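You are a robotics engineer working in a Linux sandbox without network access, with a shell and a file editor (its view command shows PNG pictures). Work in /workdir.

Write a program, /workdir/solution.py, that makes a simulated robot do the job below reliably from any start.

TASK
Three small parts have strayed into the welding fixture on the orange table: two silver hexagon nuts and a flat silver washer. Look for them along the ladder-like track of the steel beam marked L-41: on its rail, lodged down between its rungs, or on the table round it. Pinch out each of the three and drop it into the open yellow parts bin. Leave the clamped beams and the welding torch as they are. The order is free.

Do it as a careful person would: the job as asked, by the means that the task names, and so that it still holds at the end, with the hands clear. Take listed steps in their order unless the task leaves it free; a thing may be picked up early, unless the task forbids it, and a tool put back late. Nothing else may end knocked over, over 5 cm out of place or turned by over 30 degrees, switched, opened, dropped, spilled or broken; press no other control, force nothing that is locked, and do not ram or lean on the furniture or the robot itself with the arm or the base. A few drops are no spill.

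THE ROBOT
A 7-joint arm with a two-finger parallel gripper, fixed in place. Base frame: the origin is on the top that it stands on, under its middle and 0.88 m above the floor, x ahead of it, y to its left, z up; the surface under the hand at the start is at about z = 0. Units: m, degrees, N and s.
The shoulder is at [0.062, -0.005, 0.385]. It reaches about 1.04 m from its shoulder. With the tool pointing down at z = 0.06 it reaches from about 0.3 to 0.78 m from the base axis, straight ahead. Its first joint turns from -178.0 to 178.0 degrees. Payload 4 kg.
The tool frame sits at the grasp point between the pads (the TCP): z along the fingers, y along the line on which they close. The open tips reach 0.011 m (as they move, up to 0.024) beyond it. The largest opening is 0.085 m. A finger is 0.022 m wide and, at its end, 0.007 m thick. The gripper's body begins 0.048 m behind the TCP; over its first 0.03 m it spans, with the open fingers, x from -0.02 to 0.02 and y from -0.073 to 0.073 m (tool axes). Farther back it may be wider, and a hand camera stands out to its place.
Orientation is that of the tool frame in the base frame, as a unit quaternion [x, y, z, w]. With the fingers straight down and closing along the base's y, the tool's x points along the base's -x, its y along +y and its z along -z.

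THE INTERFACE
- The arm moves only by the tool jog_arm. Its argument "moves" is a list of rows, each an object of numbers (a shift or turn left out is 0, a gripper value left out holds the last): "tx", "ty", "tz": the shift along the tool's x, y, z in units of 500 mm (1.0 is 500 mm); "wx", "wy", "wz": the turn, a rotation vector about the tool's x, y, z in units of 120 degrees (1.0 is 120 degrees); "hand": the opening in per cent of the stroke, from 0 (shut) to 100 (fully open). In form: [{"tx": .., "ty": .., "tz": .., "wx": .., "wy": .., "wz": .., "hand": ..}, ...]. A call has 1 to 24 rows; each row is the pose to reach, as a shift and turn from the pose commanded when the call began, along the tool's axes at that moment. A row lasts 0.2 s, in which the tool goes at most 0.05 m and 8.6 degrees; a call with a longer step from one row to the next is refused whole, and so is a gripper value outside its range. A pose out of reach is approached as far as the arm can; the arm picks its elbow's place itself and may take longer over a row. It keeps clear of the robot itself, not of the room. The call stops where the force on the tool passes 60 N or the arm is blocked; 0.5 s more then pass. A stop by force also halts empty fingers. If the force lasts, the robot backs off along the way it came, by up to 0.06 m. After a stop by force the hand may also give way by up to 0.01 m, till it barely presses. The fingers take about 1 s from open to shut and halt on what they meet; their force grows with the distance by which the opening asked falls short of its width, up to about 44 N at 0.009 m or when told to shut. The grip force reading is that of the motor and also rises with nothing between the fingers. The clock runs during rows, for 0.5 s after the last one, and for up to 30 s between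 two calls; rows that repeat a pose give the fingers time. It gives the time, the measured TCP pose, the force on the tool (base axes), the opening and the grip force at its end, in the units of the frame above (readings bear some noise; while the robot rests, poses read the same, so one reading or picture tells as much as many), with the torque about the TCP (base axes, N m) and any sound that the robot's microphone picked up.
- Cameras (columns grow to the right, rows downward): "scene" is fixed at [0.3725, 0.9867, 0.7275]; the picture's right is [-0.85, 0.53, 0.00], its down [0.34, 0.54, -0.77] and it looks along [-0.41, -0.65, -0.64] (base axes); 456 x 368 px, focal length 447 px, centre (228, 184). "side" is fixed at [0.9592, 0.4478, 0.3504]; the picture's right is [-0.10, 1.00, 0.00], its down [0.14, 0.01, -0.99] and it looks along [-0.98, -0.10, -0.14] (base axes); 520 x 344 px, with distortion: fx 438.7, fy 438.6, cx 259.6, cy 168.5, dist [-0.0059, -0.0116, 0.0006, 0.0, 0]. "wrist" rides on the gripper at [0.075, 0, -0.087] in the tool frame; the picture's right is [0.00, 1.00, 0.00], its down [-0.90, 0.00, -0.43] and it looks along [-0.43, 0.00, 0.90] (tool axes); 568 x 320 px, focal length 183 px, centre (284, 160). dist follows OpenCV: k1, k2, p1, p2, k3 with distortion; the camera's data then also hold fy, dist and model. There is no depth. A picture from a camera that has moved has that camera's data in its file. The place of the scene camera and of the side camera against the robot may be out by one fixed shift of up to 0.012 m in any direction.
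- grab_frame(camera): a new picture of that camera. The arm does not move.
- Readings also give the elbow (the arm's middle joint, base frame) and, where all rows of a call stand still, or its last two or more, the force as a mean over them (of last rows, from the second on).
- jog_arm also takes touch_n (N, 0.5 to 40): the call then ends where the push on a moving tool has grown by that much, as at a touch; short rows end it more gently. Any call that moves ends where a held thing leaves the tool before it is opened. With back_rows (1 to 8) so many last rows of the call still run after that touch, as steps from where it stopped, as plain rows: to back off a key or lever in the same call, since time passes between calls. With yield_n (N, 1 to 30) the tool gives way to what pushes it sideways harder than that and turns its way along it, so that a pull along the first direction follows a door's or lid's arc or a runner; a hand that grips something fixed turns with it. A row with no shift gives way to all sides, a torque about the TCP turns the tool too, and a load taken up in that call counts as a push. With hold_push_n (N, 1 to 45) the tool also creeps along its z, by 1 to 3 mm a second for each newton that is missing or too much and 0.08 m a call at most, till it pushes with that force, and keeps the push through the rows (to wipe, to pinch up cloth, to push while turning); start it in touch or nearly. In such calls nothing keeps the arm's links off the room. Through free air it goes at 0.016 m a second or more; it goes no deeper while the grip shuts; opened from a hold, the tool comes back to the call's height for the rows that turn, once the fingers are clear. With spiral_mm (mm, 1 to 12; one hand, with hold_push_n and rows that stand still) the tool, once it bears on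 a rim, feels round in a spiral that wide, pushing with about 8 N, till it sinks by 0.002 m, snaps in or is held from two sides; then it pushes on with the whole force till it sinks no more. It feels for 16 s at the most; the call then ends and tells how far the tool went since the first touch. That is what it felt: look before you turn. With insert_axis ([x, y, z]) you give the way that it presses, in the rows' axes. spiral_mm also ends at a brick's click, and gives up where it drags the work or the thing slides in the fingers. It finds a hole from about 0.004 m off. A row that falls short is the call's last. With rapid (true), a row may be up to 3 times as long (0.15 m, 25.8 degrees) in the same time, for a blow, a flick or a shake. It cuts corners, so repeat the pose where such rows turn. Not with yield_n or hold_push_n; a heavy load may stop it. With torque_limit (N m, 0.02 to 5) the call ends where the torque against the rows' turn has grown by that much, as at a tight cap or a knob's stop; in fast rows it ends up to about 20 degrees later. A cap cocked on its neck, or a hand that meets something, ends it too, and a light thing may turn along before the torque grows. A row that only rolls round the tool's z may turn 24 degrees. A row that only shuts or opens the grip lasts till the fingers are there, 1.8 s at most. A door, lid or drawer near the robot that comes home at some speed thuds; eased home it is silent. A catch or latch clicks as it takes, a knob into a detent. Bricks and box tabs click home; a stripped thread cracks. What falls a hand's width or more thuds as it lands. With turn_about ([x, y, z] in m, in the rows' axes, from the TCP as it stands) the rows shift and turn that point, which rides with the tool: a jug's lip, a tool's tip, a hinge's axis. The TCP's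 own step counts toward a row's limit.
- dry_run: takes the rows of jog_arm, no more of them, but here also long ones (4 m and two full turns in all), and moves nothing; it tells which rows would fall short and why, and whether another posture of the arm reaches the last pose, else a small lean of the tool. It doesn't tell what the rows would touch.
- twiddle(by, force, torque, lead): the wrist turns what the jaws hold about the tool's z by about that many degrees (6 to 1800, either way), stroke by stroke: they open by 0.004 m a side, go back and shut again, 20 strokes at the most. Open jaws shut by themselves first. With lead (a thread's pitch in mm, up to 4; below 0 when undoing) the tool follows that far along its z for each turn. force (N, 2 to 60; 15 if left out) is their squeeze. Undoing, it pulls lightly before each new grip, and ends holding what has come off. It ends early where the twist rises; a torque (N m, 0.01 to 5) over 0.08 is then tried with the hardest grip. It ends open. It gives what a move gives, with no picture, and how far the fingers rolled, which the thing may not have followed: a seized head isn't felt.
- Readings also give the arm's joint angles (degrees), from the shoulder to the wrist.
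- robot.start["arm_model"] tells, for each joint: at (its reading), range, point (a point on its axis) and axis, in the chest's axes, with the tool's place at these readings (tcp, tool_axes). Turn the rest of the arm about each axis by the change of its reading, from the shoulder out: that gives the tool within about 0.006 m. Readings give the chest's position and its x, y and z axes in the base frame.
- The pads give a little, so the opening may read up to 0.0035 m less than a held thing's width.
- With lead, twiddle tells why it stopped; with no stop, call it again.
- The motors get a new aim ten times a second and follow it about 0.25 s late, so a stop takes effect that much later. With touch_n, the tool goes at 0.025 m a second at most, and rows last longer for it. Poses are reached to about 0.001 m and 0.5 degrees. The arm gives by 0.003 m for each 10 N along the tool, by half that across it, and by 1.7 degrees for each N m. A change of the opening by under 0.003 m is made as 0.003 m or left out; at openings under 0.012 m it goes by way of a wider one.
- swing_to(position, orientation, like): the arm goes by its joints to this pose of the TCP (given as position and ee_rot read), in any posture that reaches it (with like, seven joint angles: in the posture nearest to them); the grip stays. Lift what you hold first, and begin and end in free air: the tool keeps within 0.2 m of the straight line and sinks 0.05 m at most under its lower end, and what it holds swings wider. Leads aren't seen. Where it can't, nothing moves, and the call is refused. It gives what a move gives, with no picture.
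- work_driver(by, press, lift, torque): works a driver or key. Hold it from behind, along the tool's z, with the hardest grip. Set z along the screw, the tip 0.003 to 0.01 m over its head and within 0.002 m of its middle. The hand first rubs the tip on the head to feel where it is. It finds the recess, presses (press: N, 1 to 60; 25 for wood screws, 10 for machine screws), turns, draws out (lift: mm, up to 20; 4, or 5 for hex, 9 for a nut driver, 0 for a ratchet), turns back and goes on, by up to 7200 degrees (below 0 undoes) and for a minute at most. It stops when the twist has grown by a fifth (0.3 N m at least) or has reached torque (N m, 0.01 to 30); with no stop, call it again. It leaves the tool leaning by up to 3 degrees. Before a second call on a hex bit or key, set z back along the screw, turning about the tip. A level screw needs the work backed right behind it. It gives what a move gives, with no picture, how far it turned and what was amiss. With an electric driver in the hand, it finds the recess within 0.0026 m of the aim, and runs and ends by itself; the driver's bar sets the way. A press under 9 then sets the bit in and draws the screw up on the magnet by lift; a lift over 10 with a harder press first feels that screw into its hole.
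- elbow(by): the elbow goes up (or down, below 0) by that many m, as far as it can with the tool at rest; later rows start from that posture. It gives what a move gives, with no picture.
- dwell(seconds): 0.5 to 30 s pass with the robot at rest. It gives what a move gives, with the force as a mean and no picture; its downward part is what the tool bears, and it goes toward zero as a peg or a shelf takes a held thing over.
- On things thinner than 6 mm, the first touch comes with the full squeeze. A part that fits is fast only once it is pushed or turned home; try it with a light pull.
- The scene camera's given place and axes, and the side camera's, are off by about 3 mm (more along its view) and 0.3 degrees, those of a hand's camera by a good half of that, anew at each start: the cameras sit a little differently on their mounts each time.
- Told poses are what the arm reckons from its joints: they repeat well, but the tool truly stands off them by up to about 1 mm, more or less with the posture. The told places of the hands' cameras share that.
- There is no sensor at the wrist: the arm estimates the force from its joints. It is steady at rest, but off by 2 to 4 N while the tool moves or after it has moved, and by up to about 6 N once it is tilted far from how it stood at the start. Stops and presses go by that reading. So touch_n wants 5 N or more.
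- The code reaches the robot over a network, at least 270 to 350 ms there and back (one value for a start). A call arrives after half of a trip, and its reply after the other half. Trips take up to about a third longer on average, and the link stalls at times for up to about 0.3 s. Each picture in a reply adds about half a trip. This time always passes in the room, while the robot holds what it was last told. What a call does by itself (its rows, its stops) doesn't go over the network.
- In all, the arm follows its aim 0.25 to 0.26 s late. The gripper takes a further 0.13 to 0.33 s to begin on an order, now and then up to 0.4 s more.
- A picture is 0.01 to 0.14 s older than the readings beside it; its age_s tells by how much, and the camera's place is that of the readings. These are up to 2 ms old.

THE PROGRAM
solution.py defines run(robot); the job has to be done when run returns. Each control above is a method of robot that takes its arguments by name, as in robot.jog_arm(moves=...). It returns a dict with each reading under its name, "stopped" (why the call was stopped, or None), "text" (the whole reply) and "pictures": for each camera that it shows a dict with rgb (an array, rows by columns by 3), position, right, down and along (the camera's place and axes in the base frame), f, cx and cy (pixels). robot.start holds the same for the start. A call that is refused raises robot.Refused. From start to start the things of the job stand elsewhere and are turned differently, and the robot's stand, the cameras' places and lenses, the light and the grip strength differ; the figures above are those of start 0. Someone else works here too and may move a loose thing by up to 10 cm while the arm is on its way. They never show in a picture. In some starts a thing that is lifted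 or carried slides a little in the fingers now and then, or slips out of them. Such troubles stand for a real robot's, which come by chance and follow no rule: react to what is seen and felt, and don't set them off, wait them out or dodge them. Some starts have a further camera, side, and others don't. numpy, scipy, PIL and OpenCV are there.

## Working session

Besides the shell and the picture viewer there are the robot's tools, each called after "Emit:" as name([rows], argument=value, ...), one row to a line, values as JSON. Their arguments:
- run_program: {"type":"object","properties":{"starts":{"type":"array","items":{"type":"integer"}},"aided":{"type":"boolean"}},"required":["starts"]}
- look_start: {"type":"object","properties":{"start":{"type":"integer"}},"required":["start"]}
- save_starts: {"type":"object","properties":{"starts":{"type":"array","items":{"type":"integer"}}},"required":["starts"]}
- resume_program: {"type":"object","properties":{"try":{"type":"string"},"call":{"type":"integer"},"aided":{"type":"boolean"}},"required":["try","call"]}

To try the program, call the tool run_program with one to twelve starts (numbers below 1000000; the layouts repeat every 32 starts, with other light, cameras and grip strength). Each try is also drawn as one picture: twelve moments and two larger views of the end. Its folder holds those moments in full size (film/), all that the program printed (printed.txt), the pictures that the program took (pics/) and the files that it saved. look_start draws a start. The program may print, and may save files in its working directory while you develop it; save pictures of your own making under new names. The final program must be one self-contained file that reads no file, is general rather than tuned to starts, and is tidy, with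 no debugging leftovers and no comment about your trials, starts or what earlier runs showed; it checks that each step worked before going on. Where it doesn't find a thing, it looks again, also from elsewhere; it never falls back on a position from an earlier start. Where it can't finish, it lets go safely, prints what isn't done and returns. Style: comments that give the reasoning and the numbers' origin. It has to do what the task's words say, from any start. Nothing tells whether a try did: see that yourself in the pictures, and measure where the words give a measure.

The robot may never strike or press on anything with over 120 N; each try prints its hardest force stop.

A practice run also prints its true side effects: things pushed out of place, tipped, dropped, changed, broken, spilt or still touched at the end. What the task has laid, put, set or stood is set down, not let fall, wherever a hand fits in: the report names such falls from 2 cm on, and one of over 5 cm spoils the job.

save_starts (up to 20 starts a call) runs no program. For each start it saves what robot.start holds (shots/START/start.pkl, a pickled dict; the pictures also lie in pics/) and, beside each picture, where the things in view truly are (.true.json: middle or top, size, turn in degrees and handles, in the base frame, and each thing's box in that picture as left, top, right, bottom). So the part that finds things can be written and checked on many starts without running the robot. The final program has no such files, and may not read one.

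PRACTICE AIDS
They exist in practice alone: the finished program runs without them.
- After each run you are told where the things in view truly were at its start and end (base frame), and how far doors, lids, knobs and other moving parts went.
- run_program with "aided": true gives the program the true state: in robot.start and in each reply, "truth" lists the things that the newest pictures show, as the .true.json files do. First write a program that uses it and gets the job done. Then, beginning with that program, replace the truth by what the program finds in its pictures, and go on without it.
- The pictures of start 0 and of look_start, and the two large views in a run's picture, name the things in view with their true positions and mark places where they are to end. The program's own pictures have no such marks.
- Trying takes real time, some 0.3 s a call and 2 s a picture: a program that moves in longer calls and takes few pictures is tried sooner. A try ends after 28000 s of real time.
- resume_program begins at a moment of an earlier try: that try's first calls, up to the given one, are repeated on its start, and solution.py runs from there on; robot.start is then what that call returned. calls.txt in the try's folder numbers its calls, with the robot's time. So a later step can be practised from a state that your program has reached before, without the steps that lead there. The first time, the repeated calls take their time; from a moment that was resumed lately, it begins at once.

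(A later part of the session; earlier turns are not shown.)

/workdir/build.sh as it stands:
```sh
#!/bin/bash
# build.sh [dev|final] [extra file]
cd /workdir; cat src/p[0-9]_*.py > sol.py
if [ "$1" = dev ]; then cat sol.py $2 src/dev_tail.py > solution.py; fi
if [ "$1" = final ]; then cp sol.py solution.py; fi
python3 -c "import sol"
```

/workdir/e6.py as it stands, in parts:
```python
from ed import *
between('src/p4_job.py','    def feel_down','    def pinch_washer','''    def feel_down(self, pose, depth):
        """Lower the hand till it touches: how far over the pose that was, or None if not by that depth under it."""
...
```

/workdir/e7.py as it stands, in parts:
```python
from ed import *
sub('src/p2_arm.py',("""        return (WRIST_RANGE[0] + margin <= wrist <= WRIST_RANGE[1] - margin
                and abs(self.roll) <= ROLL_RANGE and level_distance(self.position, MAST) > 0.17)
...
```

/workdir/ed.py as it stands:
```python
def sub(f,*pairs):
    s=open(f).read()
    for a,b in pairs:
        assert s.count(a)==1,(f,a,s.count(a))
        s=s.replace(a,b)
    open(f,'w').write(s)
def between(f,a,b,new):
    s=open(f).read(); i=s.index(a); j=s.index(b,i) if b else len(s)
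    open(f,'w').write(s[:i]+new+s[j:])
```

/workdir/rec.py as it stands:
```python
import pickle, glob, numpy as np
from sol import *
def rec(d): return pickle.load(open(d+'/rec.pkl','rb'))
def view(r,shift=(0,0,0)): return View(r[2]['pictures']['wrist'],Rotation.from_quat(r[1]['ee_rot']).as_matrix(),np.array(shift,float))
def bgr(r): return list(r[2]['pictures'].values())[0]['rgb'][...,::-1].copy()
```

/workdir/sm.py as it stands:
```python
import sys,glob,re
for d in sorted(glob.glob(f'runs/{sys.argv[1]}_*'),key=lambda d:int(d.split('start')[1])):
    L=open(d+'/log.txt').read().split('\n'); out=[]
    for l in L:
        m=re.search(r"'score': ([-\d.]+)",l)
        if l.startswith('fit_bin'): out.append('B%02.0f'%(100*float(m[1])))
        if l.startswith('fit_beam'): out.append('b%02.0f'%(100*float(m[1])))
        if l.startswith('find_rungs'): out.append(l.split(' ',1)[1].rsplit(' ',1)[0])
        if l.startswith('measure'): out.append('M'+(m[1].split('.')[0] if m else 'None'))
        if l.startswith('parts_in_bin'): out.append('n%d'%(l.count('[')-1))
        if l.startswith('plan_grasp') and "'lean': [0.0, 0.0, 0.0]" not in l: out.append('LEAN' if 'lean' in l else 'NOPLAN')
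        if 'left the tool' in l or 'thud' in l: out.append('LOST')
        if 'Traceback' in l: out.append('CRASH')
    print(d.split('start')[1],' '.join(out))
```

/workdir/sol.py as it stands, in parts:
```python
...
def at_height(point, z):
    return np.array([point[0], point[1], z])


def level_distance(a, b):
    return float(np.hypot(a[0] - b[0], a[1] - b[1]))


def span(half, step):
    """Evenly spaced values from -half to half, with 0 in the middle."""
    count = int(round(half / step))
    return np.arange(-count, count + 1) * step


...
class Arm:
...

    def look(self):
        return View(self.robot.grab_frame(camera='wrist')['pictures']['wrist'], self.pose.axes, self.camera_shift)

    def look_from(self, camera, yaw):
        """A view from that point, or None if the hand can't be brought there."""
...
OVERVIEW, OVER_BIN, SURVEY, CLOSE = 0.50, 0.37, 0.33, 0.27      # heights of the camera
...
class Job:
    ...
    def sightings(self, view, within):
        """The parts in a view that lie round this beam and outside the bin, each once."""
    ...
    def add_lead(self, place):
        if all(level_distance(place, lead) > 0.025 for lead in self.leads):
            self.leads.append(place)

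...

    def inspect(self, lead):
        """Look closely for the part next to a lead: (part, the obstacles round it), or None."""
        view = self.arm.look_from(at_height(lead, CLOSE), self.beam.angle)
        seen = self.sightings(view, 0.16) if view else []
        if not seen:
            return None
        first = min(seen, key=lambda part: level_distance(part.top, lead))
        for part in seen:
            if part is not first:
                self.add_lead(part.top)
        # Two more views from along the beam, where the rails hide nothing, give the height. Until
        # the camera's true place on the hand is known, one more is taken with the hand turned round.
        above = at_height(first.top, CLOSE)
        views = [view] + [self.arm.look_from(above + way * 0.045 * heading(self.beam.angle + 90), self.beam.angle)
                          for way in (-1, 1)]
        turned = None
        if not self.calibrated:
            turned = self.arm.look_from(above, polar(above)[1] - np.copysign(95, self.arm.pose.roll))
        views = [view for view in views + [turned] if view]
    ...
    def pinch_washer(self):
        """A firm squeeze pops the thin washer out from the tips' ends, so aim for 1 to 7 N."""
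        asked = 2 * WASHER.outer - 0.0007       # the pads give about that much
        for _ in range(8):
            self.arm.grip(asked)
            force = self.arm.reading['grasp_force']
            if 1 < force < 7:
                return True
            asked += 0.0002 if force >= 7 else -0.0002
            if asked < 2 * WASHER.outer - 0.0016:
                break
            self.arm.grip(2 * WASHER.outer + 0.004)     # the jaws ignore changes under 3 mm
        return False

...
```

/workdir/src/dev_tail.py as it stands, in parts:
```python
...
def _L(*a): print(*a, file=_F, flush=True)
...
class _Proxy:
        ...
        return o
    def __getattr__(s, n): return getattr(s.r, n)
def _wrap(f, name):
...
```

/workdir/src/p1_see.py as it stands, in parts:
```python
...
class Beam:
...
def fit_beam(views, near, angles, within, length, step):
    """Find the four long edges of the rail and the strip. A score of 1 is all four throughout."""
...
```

```bash
cd /workdir && python3 sm.py 018; for s in 41 50 46 48; do echo == $s; grep -n "pick False" runs/018_start$s/log.txt; n=$(grep -n "pick False" runs/018_start$s/log.txt | head -1 | cut -d: -f1); sed -n "$((n-16)),$((n+9))p" runs/018_start$s/log.txt | grep -v "^fit_beam" | sed -E "s/\[[-0-9, ]+\] (ose|the|a |$)/ /" | cut -c1-170; done
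```

```text
40 B84 b18 b64 B89 B63 B96 n0 b63 M112 b67 B57 B53 B97 n1 M115 B60 B45 B97 n2 M202 b87 [-0.1008, 0.0692] LEAN B44 B39 B97 n3
41 B91 b09 b67 B90 B77 B96 n0 b65 M101 b65 B53 B48 B96 n1 M104 M109 B56 B41 B96 n1 M151 b27 [] B56 B41 B96 n2 B96 n2
42 B91 b11 b49 B91 B75 B96 n0 b65 M112 b66 LEAN B51 B46 B97 n1 M179 b84 [-0.1154, 0.0546] LEAN B53 B38 B97 n2 M114 LEAN B63 B49 B97 n3
43 B94 b13 b65 B96 B75 B96 n0 b67 M117 b67 B52 B96 n0 B96 n1 M125 B58 B49 B96 n2 M180 b86 [-0.0997, 0.0703] LEAN B51 B46 B96 n3
44 B94 b13 b71 B93 B64 B93 n0 b68 M114 b68 B61 B57 B74 n1 M116 B44 B40 B74 n2 M189 b87 [-0.0998, 0.0702] LEAN B58 B73 n2 B74 n3
45 B93 b14 b63 B96 B79 B97 n0 b68 M97 b69 B53 B41 B92 B94 n0 B48 B45 B96 n1 M103 B53 B40 B95 n2 M187 b89 [-0.0995, 0.0715] LEAN B50 B47 B96 n3
46 B91 b14 b75 B93 B73 B97 n0 b67 M119 b67 M119 B54 B51 B96 n1 M126 B57 B48 B96 n2 M195 b84 [-0.0985, 0.0715] LEAN B54 B39 B96 n3
47 B94 b15 b68 B95 B71 B97 n0 b66 M120 b67 B55 B53 B97 n1 M125 B58 B48 B98 n2 M141 b86 [-0.0986, 0.0714] LEAN B55 B38 B97 n3
48 B87 b13 b65 B94 B65 B96 n0 b69 M115 b69 M125 B61 B56 B96 n1 M129 B50 B47 B97 n2 M182 b86 [-0.0999, 0.0701] LEAN B64 B47 LOST B97 n3
49 B90 b25 b68 B92 B67 B96 n0 b67 M123 b68 B56 B52 B97 n0 M126 B56 B53 B97 n1 M195 b83 [-0.0818, 0.0882] LEAN B58 B41 B96 n2 M129 LEAN B64 B53 B96 n3
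50 B97 b14 b69 B96 B71 B96 n0 b66 M102 b67 B55 B51 B96 n1 M141 b85 [-0.0818, 0.0882] LEAN B60 B50 B96 n2 M109 LEAN M116 LEAN B66 B49 B96 n3
51 B95 b12 b70 B96 B70 B96 n0 b65 M109 b66 B55 B49 B96 n1 M120 B59 B49 B96 n2 M179 b85 [-0.0991, 0.0709] B40 B38 B96 n3
== 41
83:pick False 9.6s
   jog 42 2 {}  t 83.2 [0.1276, 0.5206, 0.1838] F [0.6, 0.7, -1.3] 0.0319 0.0 [84, 42, 2, 87, -2, 50, -80]  
   pic 43 #16 []
   jog 44 3 {}  t 85.1 [0.1271, 0.6101, 0.1821] F [0.6, 0.7, 0.1] 0.0319 0.1 [85, 53, 3, 65, -3, 62, -82]  
   pic 45 #17 []
measure [{'kind': 'nut', 'top': [0.201, 0.5655, 0.078], 'score': 104.9971}, [0.0, -0.0001], ['.', '.', '.']] 0.1s
plan_grasp {'position': [0.201, 0.5655, 0.0939], 'yaw': 0.0, 'lean': [0.0, 0.0, 0.0]} 0.1s
   jog 46 1 {} 27.0 t 87.0 [0.1271, 0.6099, 0.1822] F [0.5, 0.0, 0.4] 0.0269 0.1 [85, 53, 3, 65, -3, 62, -82]  
   jog 47 3 {}  t 88.4 [0.2003, 0.5654, 0.1754] F [1.3, -0.3, 1.2] 0.0269 0.0 [77, 49, 2, 74, -2, 56, -74]  
   jog 48 1 {'touch_n': 8}  t 89.5 [0.2021, 0.5654, 0.1677] F [1.1, 1.2, -0.8] 0.0269 0.1 [77, 50, 2, 74, -2, 56, -74]  
   pic 49 #18 []
   jog 50 2 {'touch_n': 8}  t 93.5 [0.2009, 0.5653, 0.0995] F [2.3, -1.4, -0.6] 0.0269 0.0 [77, 56, 2, 76, -3, 48, -74]  
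   jog 51 11 {'touch_n': 5}  t 96.4 [0.2005, 0.5661, 0.0936] F [-2.2, 0.2, 0.7] 0.0269 0.0   now lies on the row's line, as far along as the tool got 
feel_down -0.0003 3.6s
   jog 52 1 {} 0.0 t 98.1 [0.2006, 0.5662, 0.0937] F [-1.1, 0.4, 2.5] 0.0 21.0 [77, 57, 2, 76, -3, 47, -74]  
   jog 53 1 {} 27.0 t 99.7 [0.2004, 0.5657, 0.0936] F [-0.3, 0.9, 1.4] 0.0269 0.0 [77, 56, 2, 76, -3, 47, -74]  
   jog 54 3 {}  t 101.2 [0.2004, 0.5656, 0.1751] F [1.7, -2.1, 1.4] 0.0269 0.1 [77, 49, 3, 74, -2, 56, -74]  
pick False 9.6s
   jog 55 2 {}  t 102.3 [0.1262, 0.5652, 0.1833] F [0.6, -0.2, 0.3] 0.0269 0.2 [85, 47, 3, 77, -3, 56, -81]  
   pic 56 #19 []
sightings [{'kind': 'nut', 'top': [0.1803, 0.5876, 0.078], 'score': 114.9941}, {'kind': 'nut', 'top': [0.2247, 0.4448, 0.078], 'score': 61.6226}] 0.3s
   jog 57 1 {}  t 104.3 [0.1051, 0.543, 0.1828] F [0.8, -0.9, 0.2] 0.0269 0.1 [87, 45, 3, 83, -3, 53, -83]  
   pic 58 #20 []
   jog 59 3 {}  t 106.4 [0.1055, 0.6327, 0.1821] F [0.9, -1.5, 0.1] 0.0269 0.0 [87, 56, 4, 59, -3, 66, -84]  
   pic 60 #21 []
measure [{'kind': 'nut', 'top': [0.1804, 0.5874, 0.078], 'score': 109.8252}, [-0.0, -0.0001], ['.', '.', '.']] 0.1s
plan_grasp {'position': [0.1804, 0.5874, 0.0939], 'yaw': 0.0, 'lean': [0.0, 0.0, 0.0]} 0.1s
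== 50
123:pick False 12.1s
   jog 69 2 {}  t 143.3 [0.1276, 0.5711, 0.1836] F [-0.7, 1.1, -0.3] 0.0277 0.0 [89, 48, 12, 76, -11, 57, -75]  
   pic 70 #23 []
   jog 71 3 {}  t 145.1 [0.1276, 0.6612, 0.1821] F [0.1, 1.0, 1.3] 0.0277 0.0 [88, 61, 13, 48, -11, 72, -79]  
   pic 72 #24 []
measure [{'kind': 'nut', 'top': [0.2022, 0.6155, 0.0777], 'score': 109.2122}, [-0.0, -0.0], ['.', '.', '.']] 0.1s
plan_grasp {'position': [0.2022, 0.6155, 0.0939], 'yaw': -0.25, 'lean': [0.0, -0.0, 0.0]} 0.1s
   jog 73 1 {} 27.0 t 146.8 [0.1276, 0.6614, 0.1821] F [0.3, 0.1, 0.1] 0.0277 0.0 [88, 61, 13, 48, -11, 72, -79]  
   jog 74 3 {}  t 148.2 [0.2021, 0.6151, 0.1756] F [-0.2, 1.1, -0.4] 0.0277 0.0 [82, 56, 12, 60, -11, 65, -71]  
   jog 75 1 {'touch_n': 8}  t 149.2 [0.2023, 0.6156, 0.1675] F [0.8, 1.0, 1.5] 0.0277 0.1 [82, 56, 12, 60, -11, 64, -71]  
   pic 76 #25 []
   jog 77 2 {'touch_n': 8}  t 153.2 [0.2026, 0.615, 0.1001] F [1.5, 1.0, 2.0] 0.0277 0.0 [82, 62, 11, 62, -12, 57, -70]  
   jog 78 12 {'touch_n': 5}  t 156.6 [0.2023, 0.616, 0.0936] F [0.9, 1.0, 2.0] 0.0277 0.0   now lies on the row's line, as far along as the tool got 
feel_down -0.0003 5.0s
   jog 79 1 {} 0.0 t 158.4 [0.2023, 0.6159, 0.0938] F [0.7, 1.3, 1.0] 0.0 29.9 [82, 62, 11, 62, -12, 56, -70]  
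   jog 80 1 {} 27.0 t 160.0 [0.2023, 0.6159, 0.0936] F [0.6, 1.4, 0.1] 0.0269 0.1 [82, 62, 11, 62, -12, 56, -70]  
   jog 81 3 {}  t 161.4 [0.2024, 0.6155, 0.1746] F [0.5, 1.2, -0.4] 0.0269 0.0 [82, 56, 12, 60, -10, 65, -71]  
pick False 12.1s
   jog 82 2 {}  t 162.7 [0.1263, 0.6158, 0.184] F [-0.7, 0.6, 0.7] 0.0269 0.1 [89, 54, 12, 63, -10, 64, -78]  
   pic 83 #26 []
sightings [{'kind': 'nut', 'top': [0.1914, 0.7095, 0.078], 'score': 117.0977}] 0.8s
   jog 84 2 {}  t 165.0 [0.1175, 0.6646, 0.1821] F [0.0, -0.2, 0.5] 0.0269 0.1 [89, 61, 12, 47, -11, 73, -81]  
   pic 85 #27 []
   jog 86 5 {}  t 167.4 [0.1272, 0.7245, 0.181] F [1.3, 0.7, 2.0] 0.0269 0.1 [86, 69, 7, 29, -6, 78, -53]  
   pic 87 #28 []
measure [{'kind': 'nut', 'top': [0.1916, 0.7085, 0.0782], 'score': 116.9076}, [0.0006, 0.0002], ['.', '.', '.']] 0.1s
plan_grasp {'position': [0.1895, 0.7085, 0.0948], 'yaw': -0.25, 'lean': [5.0, -0.0218, 0.0]} 0.2s
== 46
60:pick False 26.3s
   jog 28 1 {'touch_n': 8}  t 63.1 [0.192, 0.2657, 0.1618] F [1.6, 1.4, 0.2] 0.0319 0.1 [50, 27, -18, 133, 21, 23, -86]  
   pic 29 #11 []
   jog 30 2 {'touch_n': 8}  t 67.0 [0.1916, 0.2658, 0.0992] F [-1.3, 1.2, 1.8] 0.0319 0.1 [58, 38, -7, 135, 26, 9, -89]  
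   jog 31 11 {'touch_n': 5}  t 69.6 [0.1925, 0.2667, 0.0932] F [-0.8, 0.6, 2.0] 0.0319 0.0   now lies on the row's line, as far along as the tool got 
feel_down -0.0003 5.0s
   jog 32 1 {} 23.3 t 71.0 [0.1923, 0.267, 0.0939] F [-1.6, 2.2, 2.4] 0.0232 0.5 [60, 38, -5, 134, 26, 8, -90]  
   jog 33 1 {} 28.0 t 72.5 [0.1922, 0.2652, 0.0936] F [-0.9, 1.0, 2.2] 0.0279 0.0 [60, 38, -5, 135, 26, 8, -90]  
   jog 34 1 {} 23.1 t 73.9 [0.1913, 0.2666, 0.0938] F [-1.2, 1.5, 0.6] 0.0232 0.1 [60, 38, -5, 135, 26, 8, -90]  
   jog 35 1 {} 28.0 t 75.3 [0.1916, 0.2667, 0.0935] F [-0.3, 1.0, 0.5] 0.0279 0.0 [60, 39, -5, 135, 26, 8, -90]  
   jog 36 1 {} 22.9 t 77.3 [0.1916, 0.2668, 0.0937] F [-0.1, 1.0, 2.9] 0.0232 0.1 [60, 38, -5, 135, 26, 8, -90]  
   jog 37 1 {} 28.0 t 78.7 [0.1915, 0.2663, 0.0934] F [-0.2, -0.2, 2.5] 0.0279 0.1 [60, 38, -5, 135, 26, 8, -90]  
   jog 38 1 {} 22.7 t 80.2 [0.1915, 0.2669, 0.0937] F [0.2, 0.9, 3.7] 0.0224 0.2 [60, 38, -5, 135, 26, 8, -90]  
   jog 39 1 {} 28.0 t 81.8 [0.1915, 0.2668, 0.0937] F [0.9, 0.3, -0.5] 0.0283 0.1 [60, 38, -5, 135, 26, 8, -90]  
   jog 40 1 {} 22.5 t 83.0 [0.1915, 0.2668, 0.0938] F [0.6, 0.3, 0.0] 0.0224 0.0 [60, 38, -5, 135, 26, 8, -90]  
   jog 41 1 {} 32.0 t 84.5 [0.1915, 0.2668, 0.0938] F [0.6, 0.2, -0.3] 0.0325 0.2 [60, 38, -5, 135, 26, 8, -90]  
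   jog 42 3 {}  t 85.9 [0.1915, 0.267, 0.1747] F [1.2, 0.7, -2.0] 0.0325 0.0 [49, 25, -18, 132, 18, 26, -83]  
pick False 26.3s
   jog 43 2 {}  t 87.1 [0.1162, 0.2656, 0.1827] F [0.9, 1.3, -0.5] 0.0325 0.0 [64, 22, -18, 136, 16, 25, -96]  
   pic 44 #12 []
sightings [{'kind': 'nut', 'top': [0.2336, 0.4002, 0.008], 'score': 176.2764}, {'kind': 'washer', 'top': [0.1868, 0.3306, 0.0725], 'score': 115.0234}] 0.3s
   jog 45 1 {}  t 88.9 [0.112, 0.2857, 0.1826] F [0.0, -0.7, -0.9] 0.0325 0.1 [64, 23, -19, 132, 15, 27, -95]  
   pic 46 #13 []
   jog 47 3 {}  t 90.9 [0.1126, 0.3758, 0.183] F [1.3, -1.0, -0.5] 0.0325 0.0 [68, 31, -19, 116, 16, 36, -98]  
   pic 48 #14 []
measure [{'kind': 'washer', 'top': [0.1885, 0.3304, 0.0718], 'score': 119.9681}, [0.0, 0.0], ['.', '.', '.']] 0.1s
plan_grasp {'position': [0.1885, 0.3304, 0.0935], 'yaw': 0.0, 'lean': [0.0, 0.0, 0.0]} 0.0s
== 48
58:pick False 20.8s
   jog 26 1 {'touch_n': 8}  t 56.0 [0.1911, 0.2648, 0.1624] F [0.4, 0.8, 1.1] 0.0317 0.1 [68, 26, 6, 133, -7, 22, -57]  
   pic 27 #11 []
   jog 28 2 {'touch_n': 8}  t 59.8 [0.1907, 0.2648, 0.0997] F [1.9, 0.5, 2.0] 0.0317 0.0 [64, 37, 2, 136, -9, 7, -54]  
   jog 29 12 {'touch_n': 5}  t 62.2 [0.191, 0.2652, 0.0957] F [0.9, 0.2, 1.8] 0.0317 0.0   now lies on the row's line, as far along as the tool got 
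feel_down 0.0022 3.7s
   jog 30 1 {} 23.3 t 63.6 [0.1911, 0.2654, 0.0962] F [0.8, 0.5, 2.5] 0.0237 0.7 [64, 38, 1, 136, -9, 7, -54]  
   jog 31 1 {} 28.0 t 65.0 [0.1909, 0.2647, 0.096] F [0.7, 0.0, 1.2] 0.0275 0.0 [64, 38, 1, 136, -9, 6, -54]  
   jog 32 1 {} 23.1 t 66.2 [0.191, 0.2653, 0.0966] F [0.8, 0.5, 1.4] 0.0227 0.3 [64, 38, 1, 136, -9, 7, -54]  
   jog 33 1 {} 28.0 t 67.6 [0.1909, 0.2648, 0.0962] F [0.6, -0.5, 3.1] 0.0275 0.1 [64, 38, 1, 136, -9, 6, -54]  
   jog 34 1 {} 22.9 t 69.0 [0.1909, 0.2651, 0.0965] F [0.1, 0.1, 1.8] 0.0227 0.0 [64, 38, 1, 136, -9, 6, -54]  
   jog 35 1 {} 28.0 t 70.4 [0.1909, 0.2648, 0.0962] F [0.3, -0.4, 3.2] 0.0275 0.1 [64, 38, 1, 136, -9, 6, -54]  
   jog 36 1 {} 22.7 t 71.8 [0.1908, 0.2651, 0.0966] F [0.3, -0.3, 2.0] 0.0227 0.2 [65, 38, 2, 136, -9, 6, -54]  
   jog 37 1 {} 28.0 t 73.0 [0.1906, 0.2643, 0.0962] F [0.7, -1.2, 3.3] 0.0275 0.1 [65, 38, 2, 136, -9, 6, -54]  
   jog 38 1 {} 22.5 t 74.6 [0.1912, 0.2653, 0.0964] F [0.4, 0.1, 1.8] 0.0227 0.3 [65, 38, 2, 136, -9, 6, -54]  
   jog 39 1 {} 32.0 t 76.0 [0.1909, 0.2644, 0.0959] F [1.0, -0.4, 2.2] 0.0317 0.0 [65, 38, 2, 135, -9, 7, -54]  
   jog 40 2 {}  t 77.3 [0.1906, 0.264, 0.175] F [1.0, 1.1, -1.1] 0.0317 0.0 [69, 23, 7, 133, -7, 24, -56]  
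pick False 20.8s
   jog 41 2 {}  t 78.5 [0.1167, 0.2648, 0.1829] F [1.7, 0.4, 0.0] 0.0317 0.1 [85, 20, 9, 136, -7, 24, -70]  
   pic 42 #12 []
sightings [{'kind': 'nut', 'top': [0.2337, 0.3984, 0.008], 'score': 173.4199}, {'kind': 'washer', 'top': [0.1821, 0.2904, 0.0725], 'score': 114.8066}] 0.6s
   jog 43 1 {}  t 80.6 [0.1084, 0.2477, 0.1814] F [1.0, 1.7, 0.8] 0.0317 0.0 [85, 18, 8, 142, -8, 19, -71]  
   pic 44 #13 []
   jog 45 3 {}  t 82.5 [0.107, 0.3366, 0.1829] F [0.5, -0.7, 0.4] 0.0317 0.0 [86, 26, 5, 124, -4, 30, -78]  
   pic 46 #14 []
measure [{'kind': 'washer', 'top': [0.1817, 0.2902, 0.0723], 'score': 125.9355}, [-0.0, 0.0], ['.', '.', '.']] 0.1s
plan_grasp {'position': [0.1817, 0.2902, 0.0935], 'yaw': 0.0, 'lean': [0.0, 0.0, 0.0]} 0.0s
```

```bash
cd /workdir && sed -n 44,72p runs/018_start49/log.txt | sed -E "s/\[[-0-9, ]+\] (ose|the|a |$)/ /" | cut -c1-170; echo ======; n=$(grep -n "find_rungs" runs/018_start41/log.txt | head -1 | cut -d: -f1); sed -n "$((n-20)),$((n+12))p" runs/018_start41/log.txt | cut -c1-200
```

```text
   jog 28 2 {'touch_n': 8}  t 59.8 [0.1912, 0.3146, 0.0994] F [0.2, 0.5, 1.4] 0.0317 0.1 [73, 39, 8, 127, -19, 15, -48]  
   jog 29 11 {'touch_n': 5}  t 62.1 [0.1914, 0.3146, 0.0958] F [-0.4, 0.2, 2.3] 0.0317 0.5   now lies on the row's line, as far along as the tool got 
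feel_down 0.0023 3.3s
   jog 30 1 {} 23.3 t 63.6 [0.1913, 0.3145, 0.0964] F [1.1, -1.1, 3.6] 0.0236 0.2 [73, 39, 8, 127, -19, 14, -48]  
   jog 31 1 {} 28.0 t 65.0 [0.1914, 0.3149, 0.0961] F [1.1, 0.0, 4.2] 0.0275 0.2 [73, 39, 8, 127, -19, 14, -49]  
   jog 32 1 {} 23.1 t 66.2 [0.1913, 0.3147, 0.0964] F [0.6, -1.3, 3.6] 0.0236 0.0 [73, 39, 8, 127, -19, 15, -49]  
   jog 33 1 {} 28.0 t 67.6 [0.1915, 0.315, 0.0962] F [0.8, -0.7, 3.9] 0.0275 0.0 [73, 39, 8, 127, -19, 15, -49]  
   jog 34 1 {} 22.9 t 69.0 [0.1914, 0.3145, 0.0965] F [-0.4, -1.8, 3.2] 0.0229 0.5 [73, 39, 8, 127, -19, 15, -49]  
   jog 35 1 {} 28.0 t 70.5 [0.1916, 0.315, 0.0962] F [0.1, -0.6, 4.0] 0.0275 0.0 [73, 39, 8, 127, -19, 15, -49]  
   jog 36 1 {} 22.7 t 71.9 [0.1915, 0.3146, 0.0964] F [0.3, -1.0, 3.5] 0.0229 1.1 [73, 39, 8, 127, -19, 15, -49]  
pick True 15.4s
plan_release {'position': [0.0418, 0.6845, 0.0635], 'yaw': 375.5, 'lean': [-0.0, 0.0, 0.0]} 0.0s
   jog 37 18 {}  t 76.4 [0.0404, 0.6833, 0.1755] F [1.0, -0.1, 1.5] 0.0229 0.0 [95, 64, 12, 41, -11, 75, -71]  
   pic 38 #12 []
fit_bin {'centre': [0.0418, 0.6845, 0.0], 'angle': 285.5, 'score': 0.5578} 0.3s
   jog 39 2 {'touch_n': 6}  t 79.6 [0.0425, 0.6847, 0.1344] F [-1.4, -1.0, 2.9] 0.0229 0.0 [95, 67, 12, 43, -12, 71, -71]  
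   pic 40 #13 []
fit_bin {'centre': [0.0436, 0.6876, 0.0], 'angle': 285.5, 'score': 0.5184} 0.2s
   jog 41 2 {'touch_n': 6}  t 83.9 [0.0413, 0.6846, 0.0642] F [-0.5, -0.2, 0.6] 0.0229 0.0 [95, 73, 11, 44, -12, 64, -71]  
   jog 42 1 {} 32.0 t 85.4 [0.0414, 0.6844, 0.0639] F [-0.6, -0.1, 0.7] 0.0317 0.1 [95, 73, 11, 44, -12, 64, -71]  
   jog 43 3 {}  t 86.8 [0.042, 0.6843, 0.1745] F [0.7, 0.5, 0.7] 0.0317 0.0 [95, 65, 12, 41, -11, 75, -72]  
deliver True 7.7s
   jog 44 4 {}  t 88.4 [-0.0121, 0.6706, 0.2848] F [0.8, 0.3, 0.7] 0.0317 0.0 [100, 59, 14, 33, -11, 89, -77]  
   pic 45 #14 []
fit_bin {'centre': [0.0436, 0.6876, 0.0], 'angle': 285.5, 'score': 0.9674} 0.3s
parts_in_bin [] 0.0s
   jog 46 11 {}  t 92.4 [0.116, 0.3143, 0.1827] F [-0.4, -0.5, 1.5] 0.0317 0.0 [91, 24, 15, 128, -13, 29, -65]  
   pic 47 #15 []
sightings [{'kind': 'nut', 'top': [0.233, 0.4489, 0.008], 'score': 193.1963}, {'kind': 'washer', 'top': [0.1814, 0.2893, 0.0725], 'score': 132.1934}] 0.6s
======
   jog 70 1 {'touch_n': 6}  t 125.9 [0.0417, 0.5303, 0.1338] F [1.5, 0.3, -0.4] 0.0189 25.6 [84, 49, -14, 88, 15, 45, -32]  
   pic 71 #24 []
fit_bin {'centre': [0.006, 0.5429, 0.0], 'angle': 161.5, 'score': 0.4065} 0.2s
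   jog 72 2 {'touch_n': 6}  t 130.2 [0.0416, 0.5307, 0.064] F [0.9, 1.0, -2.2] 0.0189 26.0 [85, 56, -11, 88, 16, 37, -33]  
   jog 73 1 {} 27.0 t 131.6 [0.0414, 0.5311, 0.064] F [-0.5, -1.4, -0.9] 0.0275 0.1 [85, 56, -12, 88, 16, 38, -33]  
   jog 74 3 {}  t 133.1 [0.0415, 0.531, 0.1758] F [0.9, 0.8, -0.4] 0.0275 0.1 [83, 45, -14, 86, 13, 51, -31]  
deliver True 9.2s
   jog 75 4 {}  t 134.9 [-0.0138, 0.4915, 0.2825] F [0.7, 0.0, 0.3] 0.0275 0.1 [88, 33, -17, 86, 10, 62, -36]  
   pic 76 #25 []
fit_bin {'centre': [0.0036, 0.5437, 0.0], 'angle': 161.5, 'score': 0.9555} 0.7s
parts_in_bin [[0.006, 0.544, 0.008]] 0.0s
   jog 77 9 {}  t 138.3 [0.1046, 0.5879, 0.182] F [-0.7, -1.0, -0.4] 0.0275 0.0 [87, 50, 3, 71, -2, 59, -84]  
   pic 78 #26 []
sightings [{'kind': 'nut', 'top': [0.2187, 0.4507, 0.078], 'score': 63.6584}] 1.0s
   jog 79 5 {}  t 141.4 [0.1436, 0.406, 0.1831] F [0.2, -0.5, -0.9] 0.0275 0.1 [79, 32, 2, 111, -2, 37, -76]  
   pic 80 #27 []
   jog 81 3 {}  t 143.3 [0.1441, 0.4957, 0.1824] F [-0.1, -0.4, -0.7] 0.0275 0.0 [82, 40, 2, 92, -2, 47, -79]  
   pic 82 #28 []
measure [{'kind': 'nut', 'top': [0.2341, 0.3995, 0.0078], 'score': 151.262}, [0.0001, 0.0001], ['.', '.', '.']] 0.2s
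fit_beam {'origin': [0.24, 0.4979, 0.0], 'angle': 0.0, 'score': 0.2701} 0.1s
find_rungs [] 0.0s
plan_grasp {'position': [0.2341, 0.3995, 0.0239], 'yaw': 0.0, 'lean': [0.0, 0.0, 0.0]} 0.3s
   jog 83 1 {} 27.0 t 145.2 [0.1444, 0.4957, 0.1826] F [0.5, -0.8, -1.0] 0.0275 0.0 [82, 40, 2, 92, -2, 47, -79]  
   jog 84 4 {}  t 146.8 [0.2338, 0.3999, 0.1756] F [0.2, -0.5, -0.9] 0.0275 0.0 [67, 35, 1, 107, -1, 39, -65]  
   jog 85 2 {'touch_n': 8}  t 149.6 [0.2344, 0.3986, 0.1241] F [0.2, 0.3, 0.4] 0.0275 0.1 [67, 41, 1, 108, -2, 31, -65]  
   pic 86 #29 []
   jog 87 3 {'touch_n': 8}  t 154.7 [0.2345, 0.401, 0.0302] F [2.1, -0.7, 0.1] 0.0275 0.0 [67, 53, 1, 108, -2, 19, -64]  
   jog 88 12 {'touch_n': 5}  t 157.9 [0.2344, 0.4003, 0.0236] F [-0.7, -0.4, 0.5] 0.0275 0.1 [67, 54, 1, 108, -2, 18, -64] ose now lies on the row's line, as far along as the tool got 
feel_down -0.0003 2.7s
   jog 89 1 {} 0.0 t 159.2 [0.2345, 0.4004, 0.0241] F [-1.5, -0.7, 1.7] 0.0189 25.8 [67, 54, 1, 108, -2, 18, -64]  
pick True 6.6s
plan_release {'position': [0.0416, 0.531, 0.0639], 'yaw': 71.5, 'lean': [-0.0, 0.0, 0.0]} 0.0s
   jog 90 15 {}  t 163.2 [0.0415, 0.5299, 0.1756] F [-0.1, 0.1, 1.6] 0.0189 25.6 [82, 45, -16, 86, 14, 51, -31]  
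```

```bash
cd /workdir && python3 - <<'E'
from rec import *
R=rec('runs/018_start41')
ims=[bgr(R[i])[:220] for i in (26,27,28)]
cv2.imwrite('my/b41.png',np.vstack(ims))
b=Beam(np.array([0.2415,0.4979,0]),0,1)
for i in (26,27,28):
    v=view(R[i]); print(v.origin, fit_beam([v],b.origin,span(1.5,.25),0.012,0.3,0.0005))
E
grep -h "^fit_beam" runs/018_start41/log.txt; echo; grep -h -B1 "pick True" runs/01[2-8]_*/log.txt | grep " 2[23]\.[0-9] t" | awk '{print $6, $(NF-8), $(NF-7)}' | sort | awk '{printf "%s/%s/%s  ", $1,$2,$3}'
```

```text
[0.1788 0.5889 0.2699] Beam(origin=array([0.24000013, 0.49788037, 0.        ]), angle=0.75, score=0.19094502925872803)
[0.2184 0.406  0.2703] Beam(origin=array([0.241     , 0.49789782, 0.        ]), angle=0.25, score=0.30286160111427307)
[0.2191 0.4958 0.2698] Beam(origin=array([0.242     , 0.49789782, 0.        ]), angle=-0.25, score=0.30335932970046997)
fit_beam {'origin': [0.2, 0.5429, 0.0], 'angle': 180.0, 'score': 0.0909} 5.4s
fit_beam {'origin': [0.24, 0.5429, 0.0], 'angle': 0.0, 'score': 0.6743} 7.4s
fit_beam {'origin': [0.2405, 0.4451, 0.0], 'angle': 0.0, 'score': 0.6529} 0.9s
fit_beam {'origin': [0.24, 0.4462, 0.0], 'angle': 0.0, 'score': 0.6532} 1.2s
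fit_beam {'origin': [0.24, 0.4979, 0.0], 'angle': 0.0, 'score': 0.2701} 0.1s

t/0.0229/1.1  t/0.0239/1.2  t/0.0239/1.3  t/0.0239/1.4  t/0.0239/1.6  t/0.0239/2.3  t/0.0239/6.6  t/0.024/1.3  t/0.024/1.6  t/0.024/1.7  t/0.024/1.8  t/0.024/1.8  t/0.024/1.9  t/0.024/2.3  t/0.024/2.6  t/0.024/3.1  t/0.024/3.4  t/0.0241/1.2  t/0.0241/1.5  t/0.0241/1.6  t/0.0241/1.6  t/0.0242/3.0  t/tool;/the  
```

View /workdir/my/b41.png

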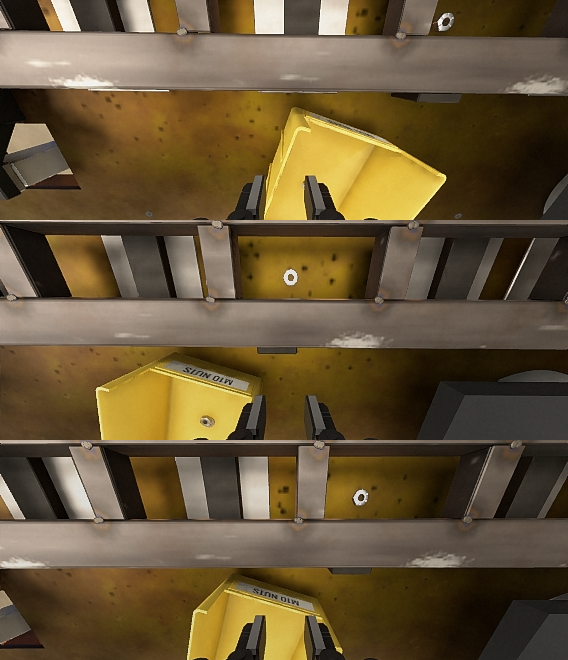

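```bash
cd /workdir && python3 - <<'E'
from ed import sub
sub('src/p4_job.py', ('''    def inspect(self, lead):
        """Look closely for the part next to a lead: (part, the obstacles round it), or None."""
        view = self.arm.look_from(at_height(lead, CLOSE), self.beam.angle)
        seen = self.sightings(view, 0.16) if view else []
        if not seen:
            return None
        first = min(seen, key=lambda part: level_distance(part.top, lead))
        for part in seen:
            if part is not first:
                self.add_lead(part.top)
''', '''    def home_in(self, lead):
        """Bring the camera over the part next to a lead: (view, part), or None. Other parts become leads."""
        found = None
        for _ in range(3):
            view = self.arm.look_from(at_height(lead, CLOSE), self.beam.angle)
            seen = self.sightings(view, 0.16) if view else []
            if not seen:
                break
            nearest = min(seen, key=lambda part: level_distance(part.top, lead))
            found = view, nearest
            for part in seen:
                if part is not nearest:
                    self.add_lead(part.top)
            if level_distance(nearest.top, lead) < 0.03:
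                break
            lead = nearest.top
        return found

    def inspect(self, lead):
        """Look closely at the part next to a lead: (part, the obstacles round it), or None."""
        found = self.home_in(lead)
        if found is None:
            return None
        view, first = found
'''),
("            force = self.arm.reading['grasp_force']\n", "            force = self.arm.grip_force()\n"))
sub('src/p2_arm.py', ('''    def look(self):
''', '''    def grip_force(self):
        """The mean of three readings, since a single one is off by up to 1 N."""
        readings = [self.reading] + [self.robot.dwell(seconds=0.5) for _ in range(2)]
        return np.mean([reading['grasp_force'] for reading in readings])

    def look(self):
'''))
sub('src/dev_tail.py', ("    def __getattr__(s, n)", """    def dwell(s, **k):
        o = s.r.dwell(**k); s.n += 1; _L('   dwell', s.n, o['grip_width'], o['grasp_force']); return o
    def __getattr__(s, n)"""))
E
./build.sh dev; awk 'length>120' sol.py
```

```text
(no output)
```

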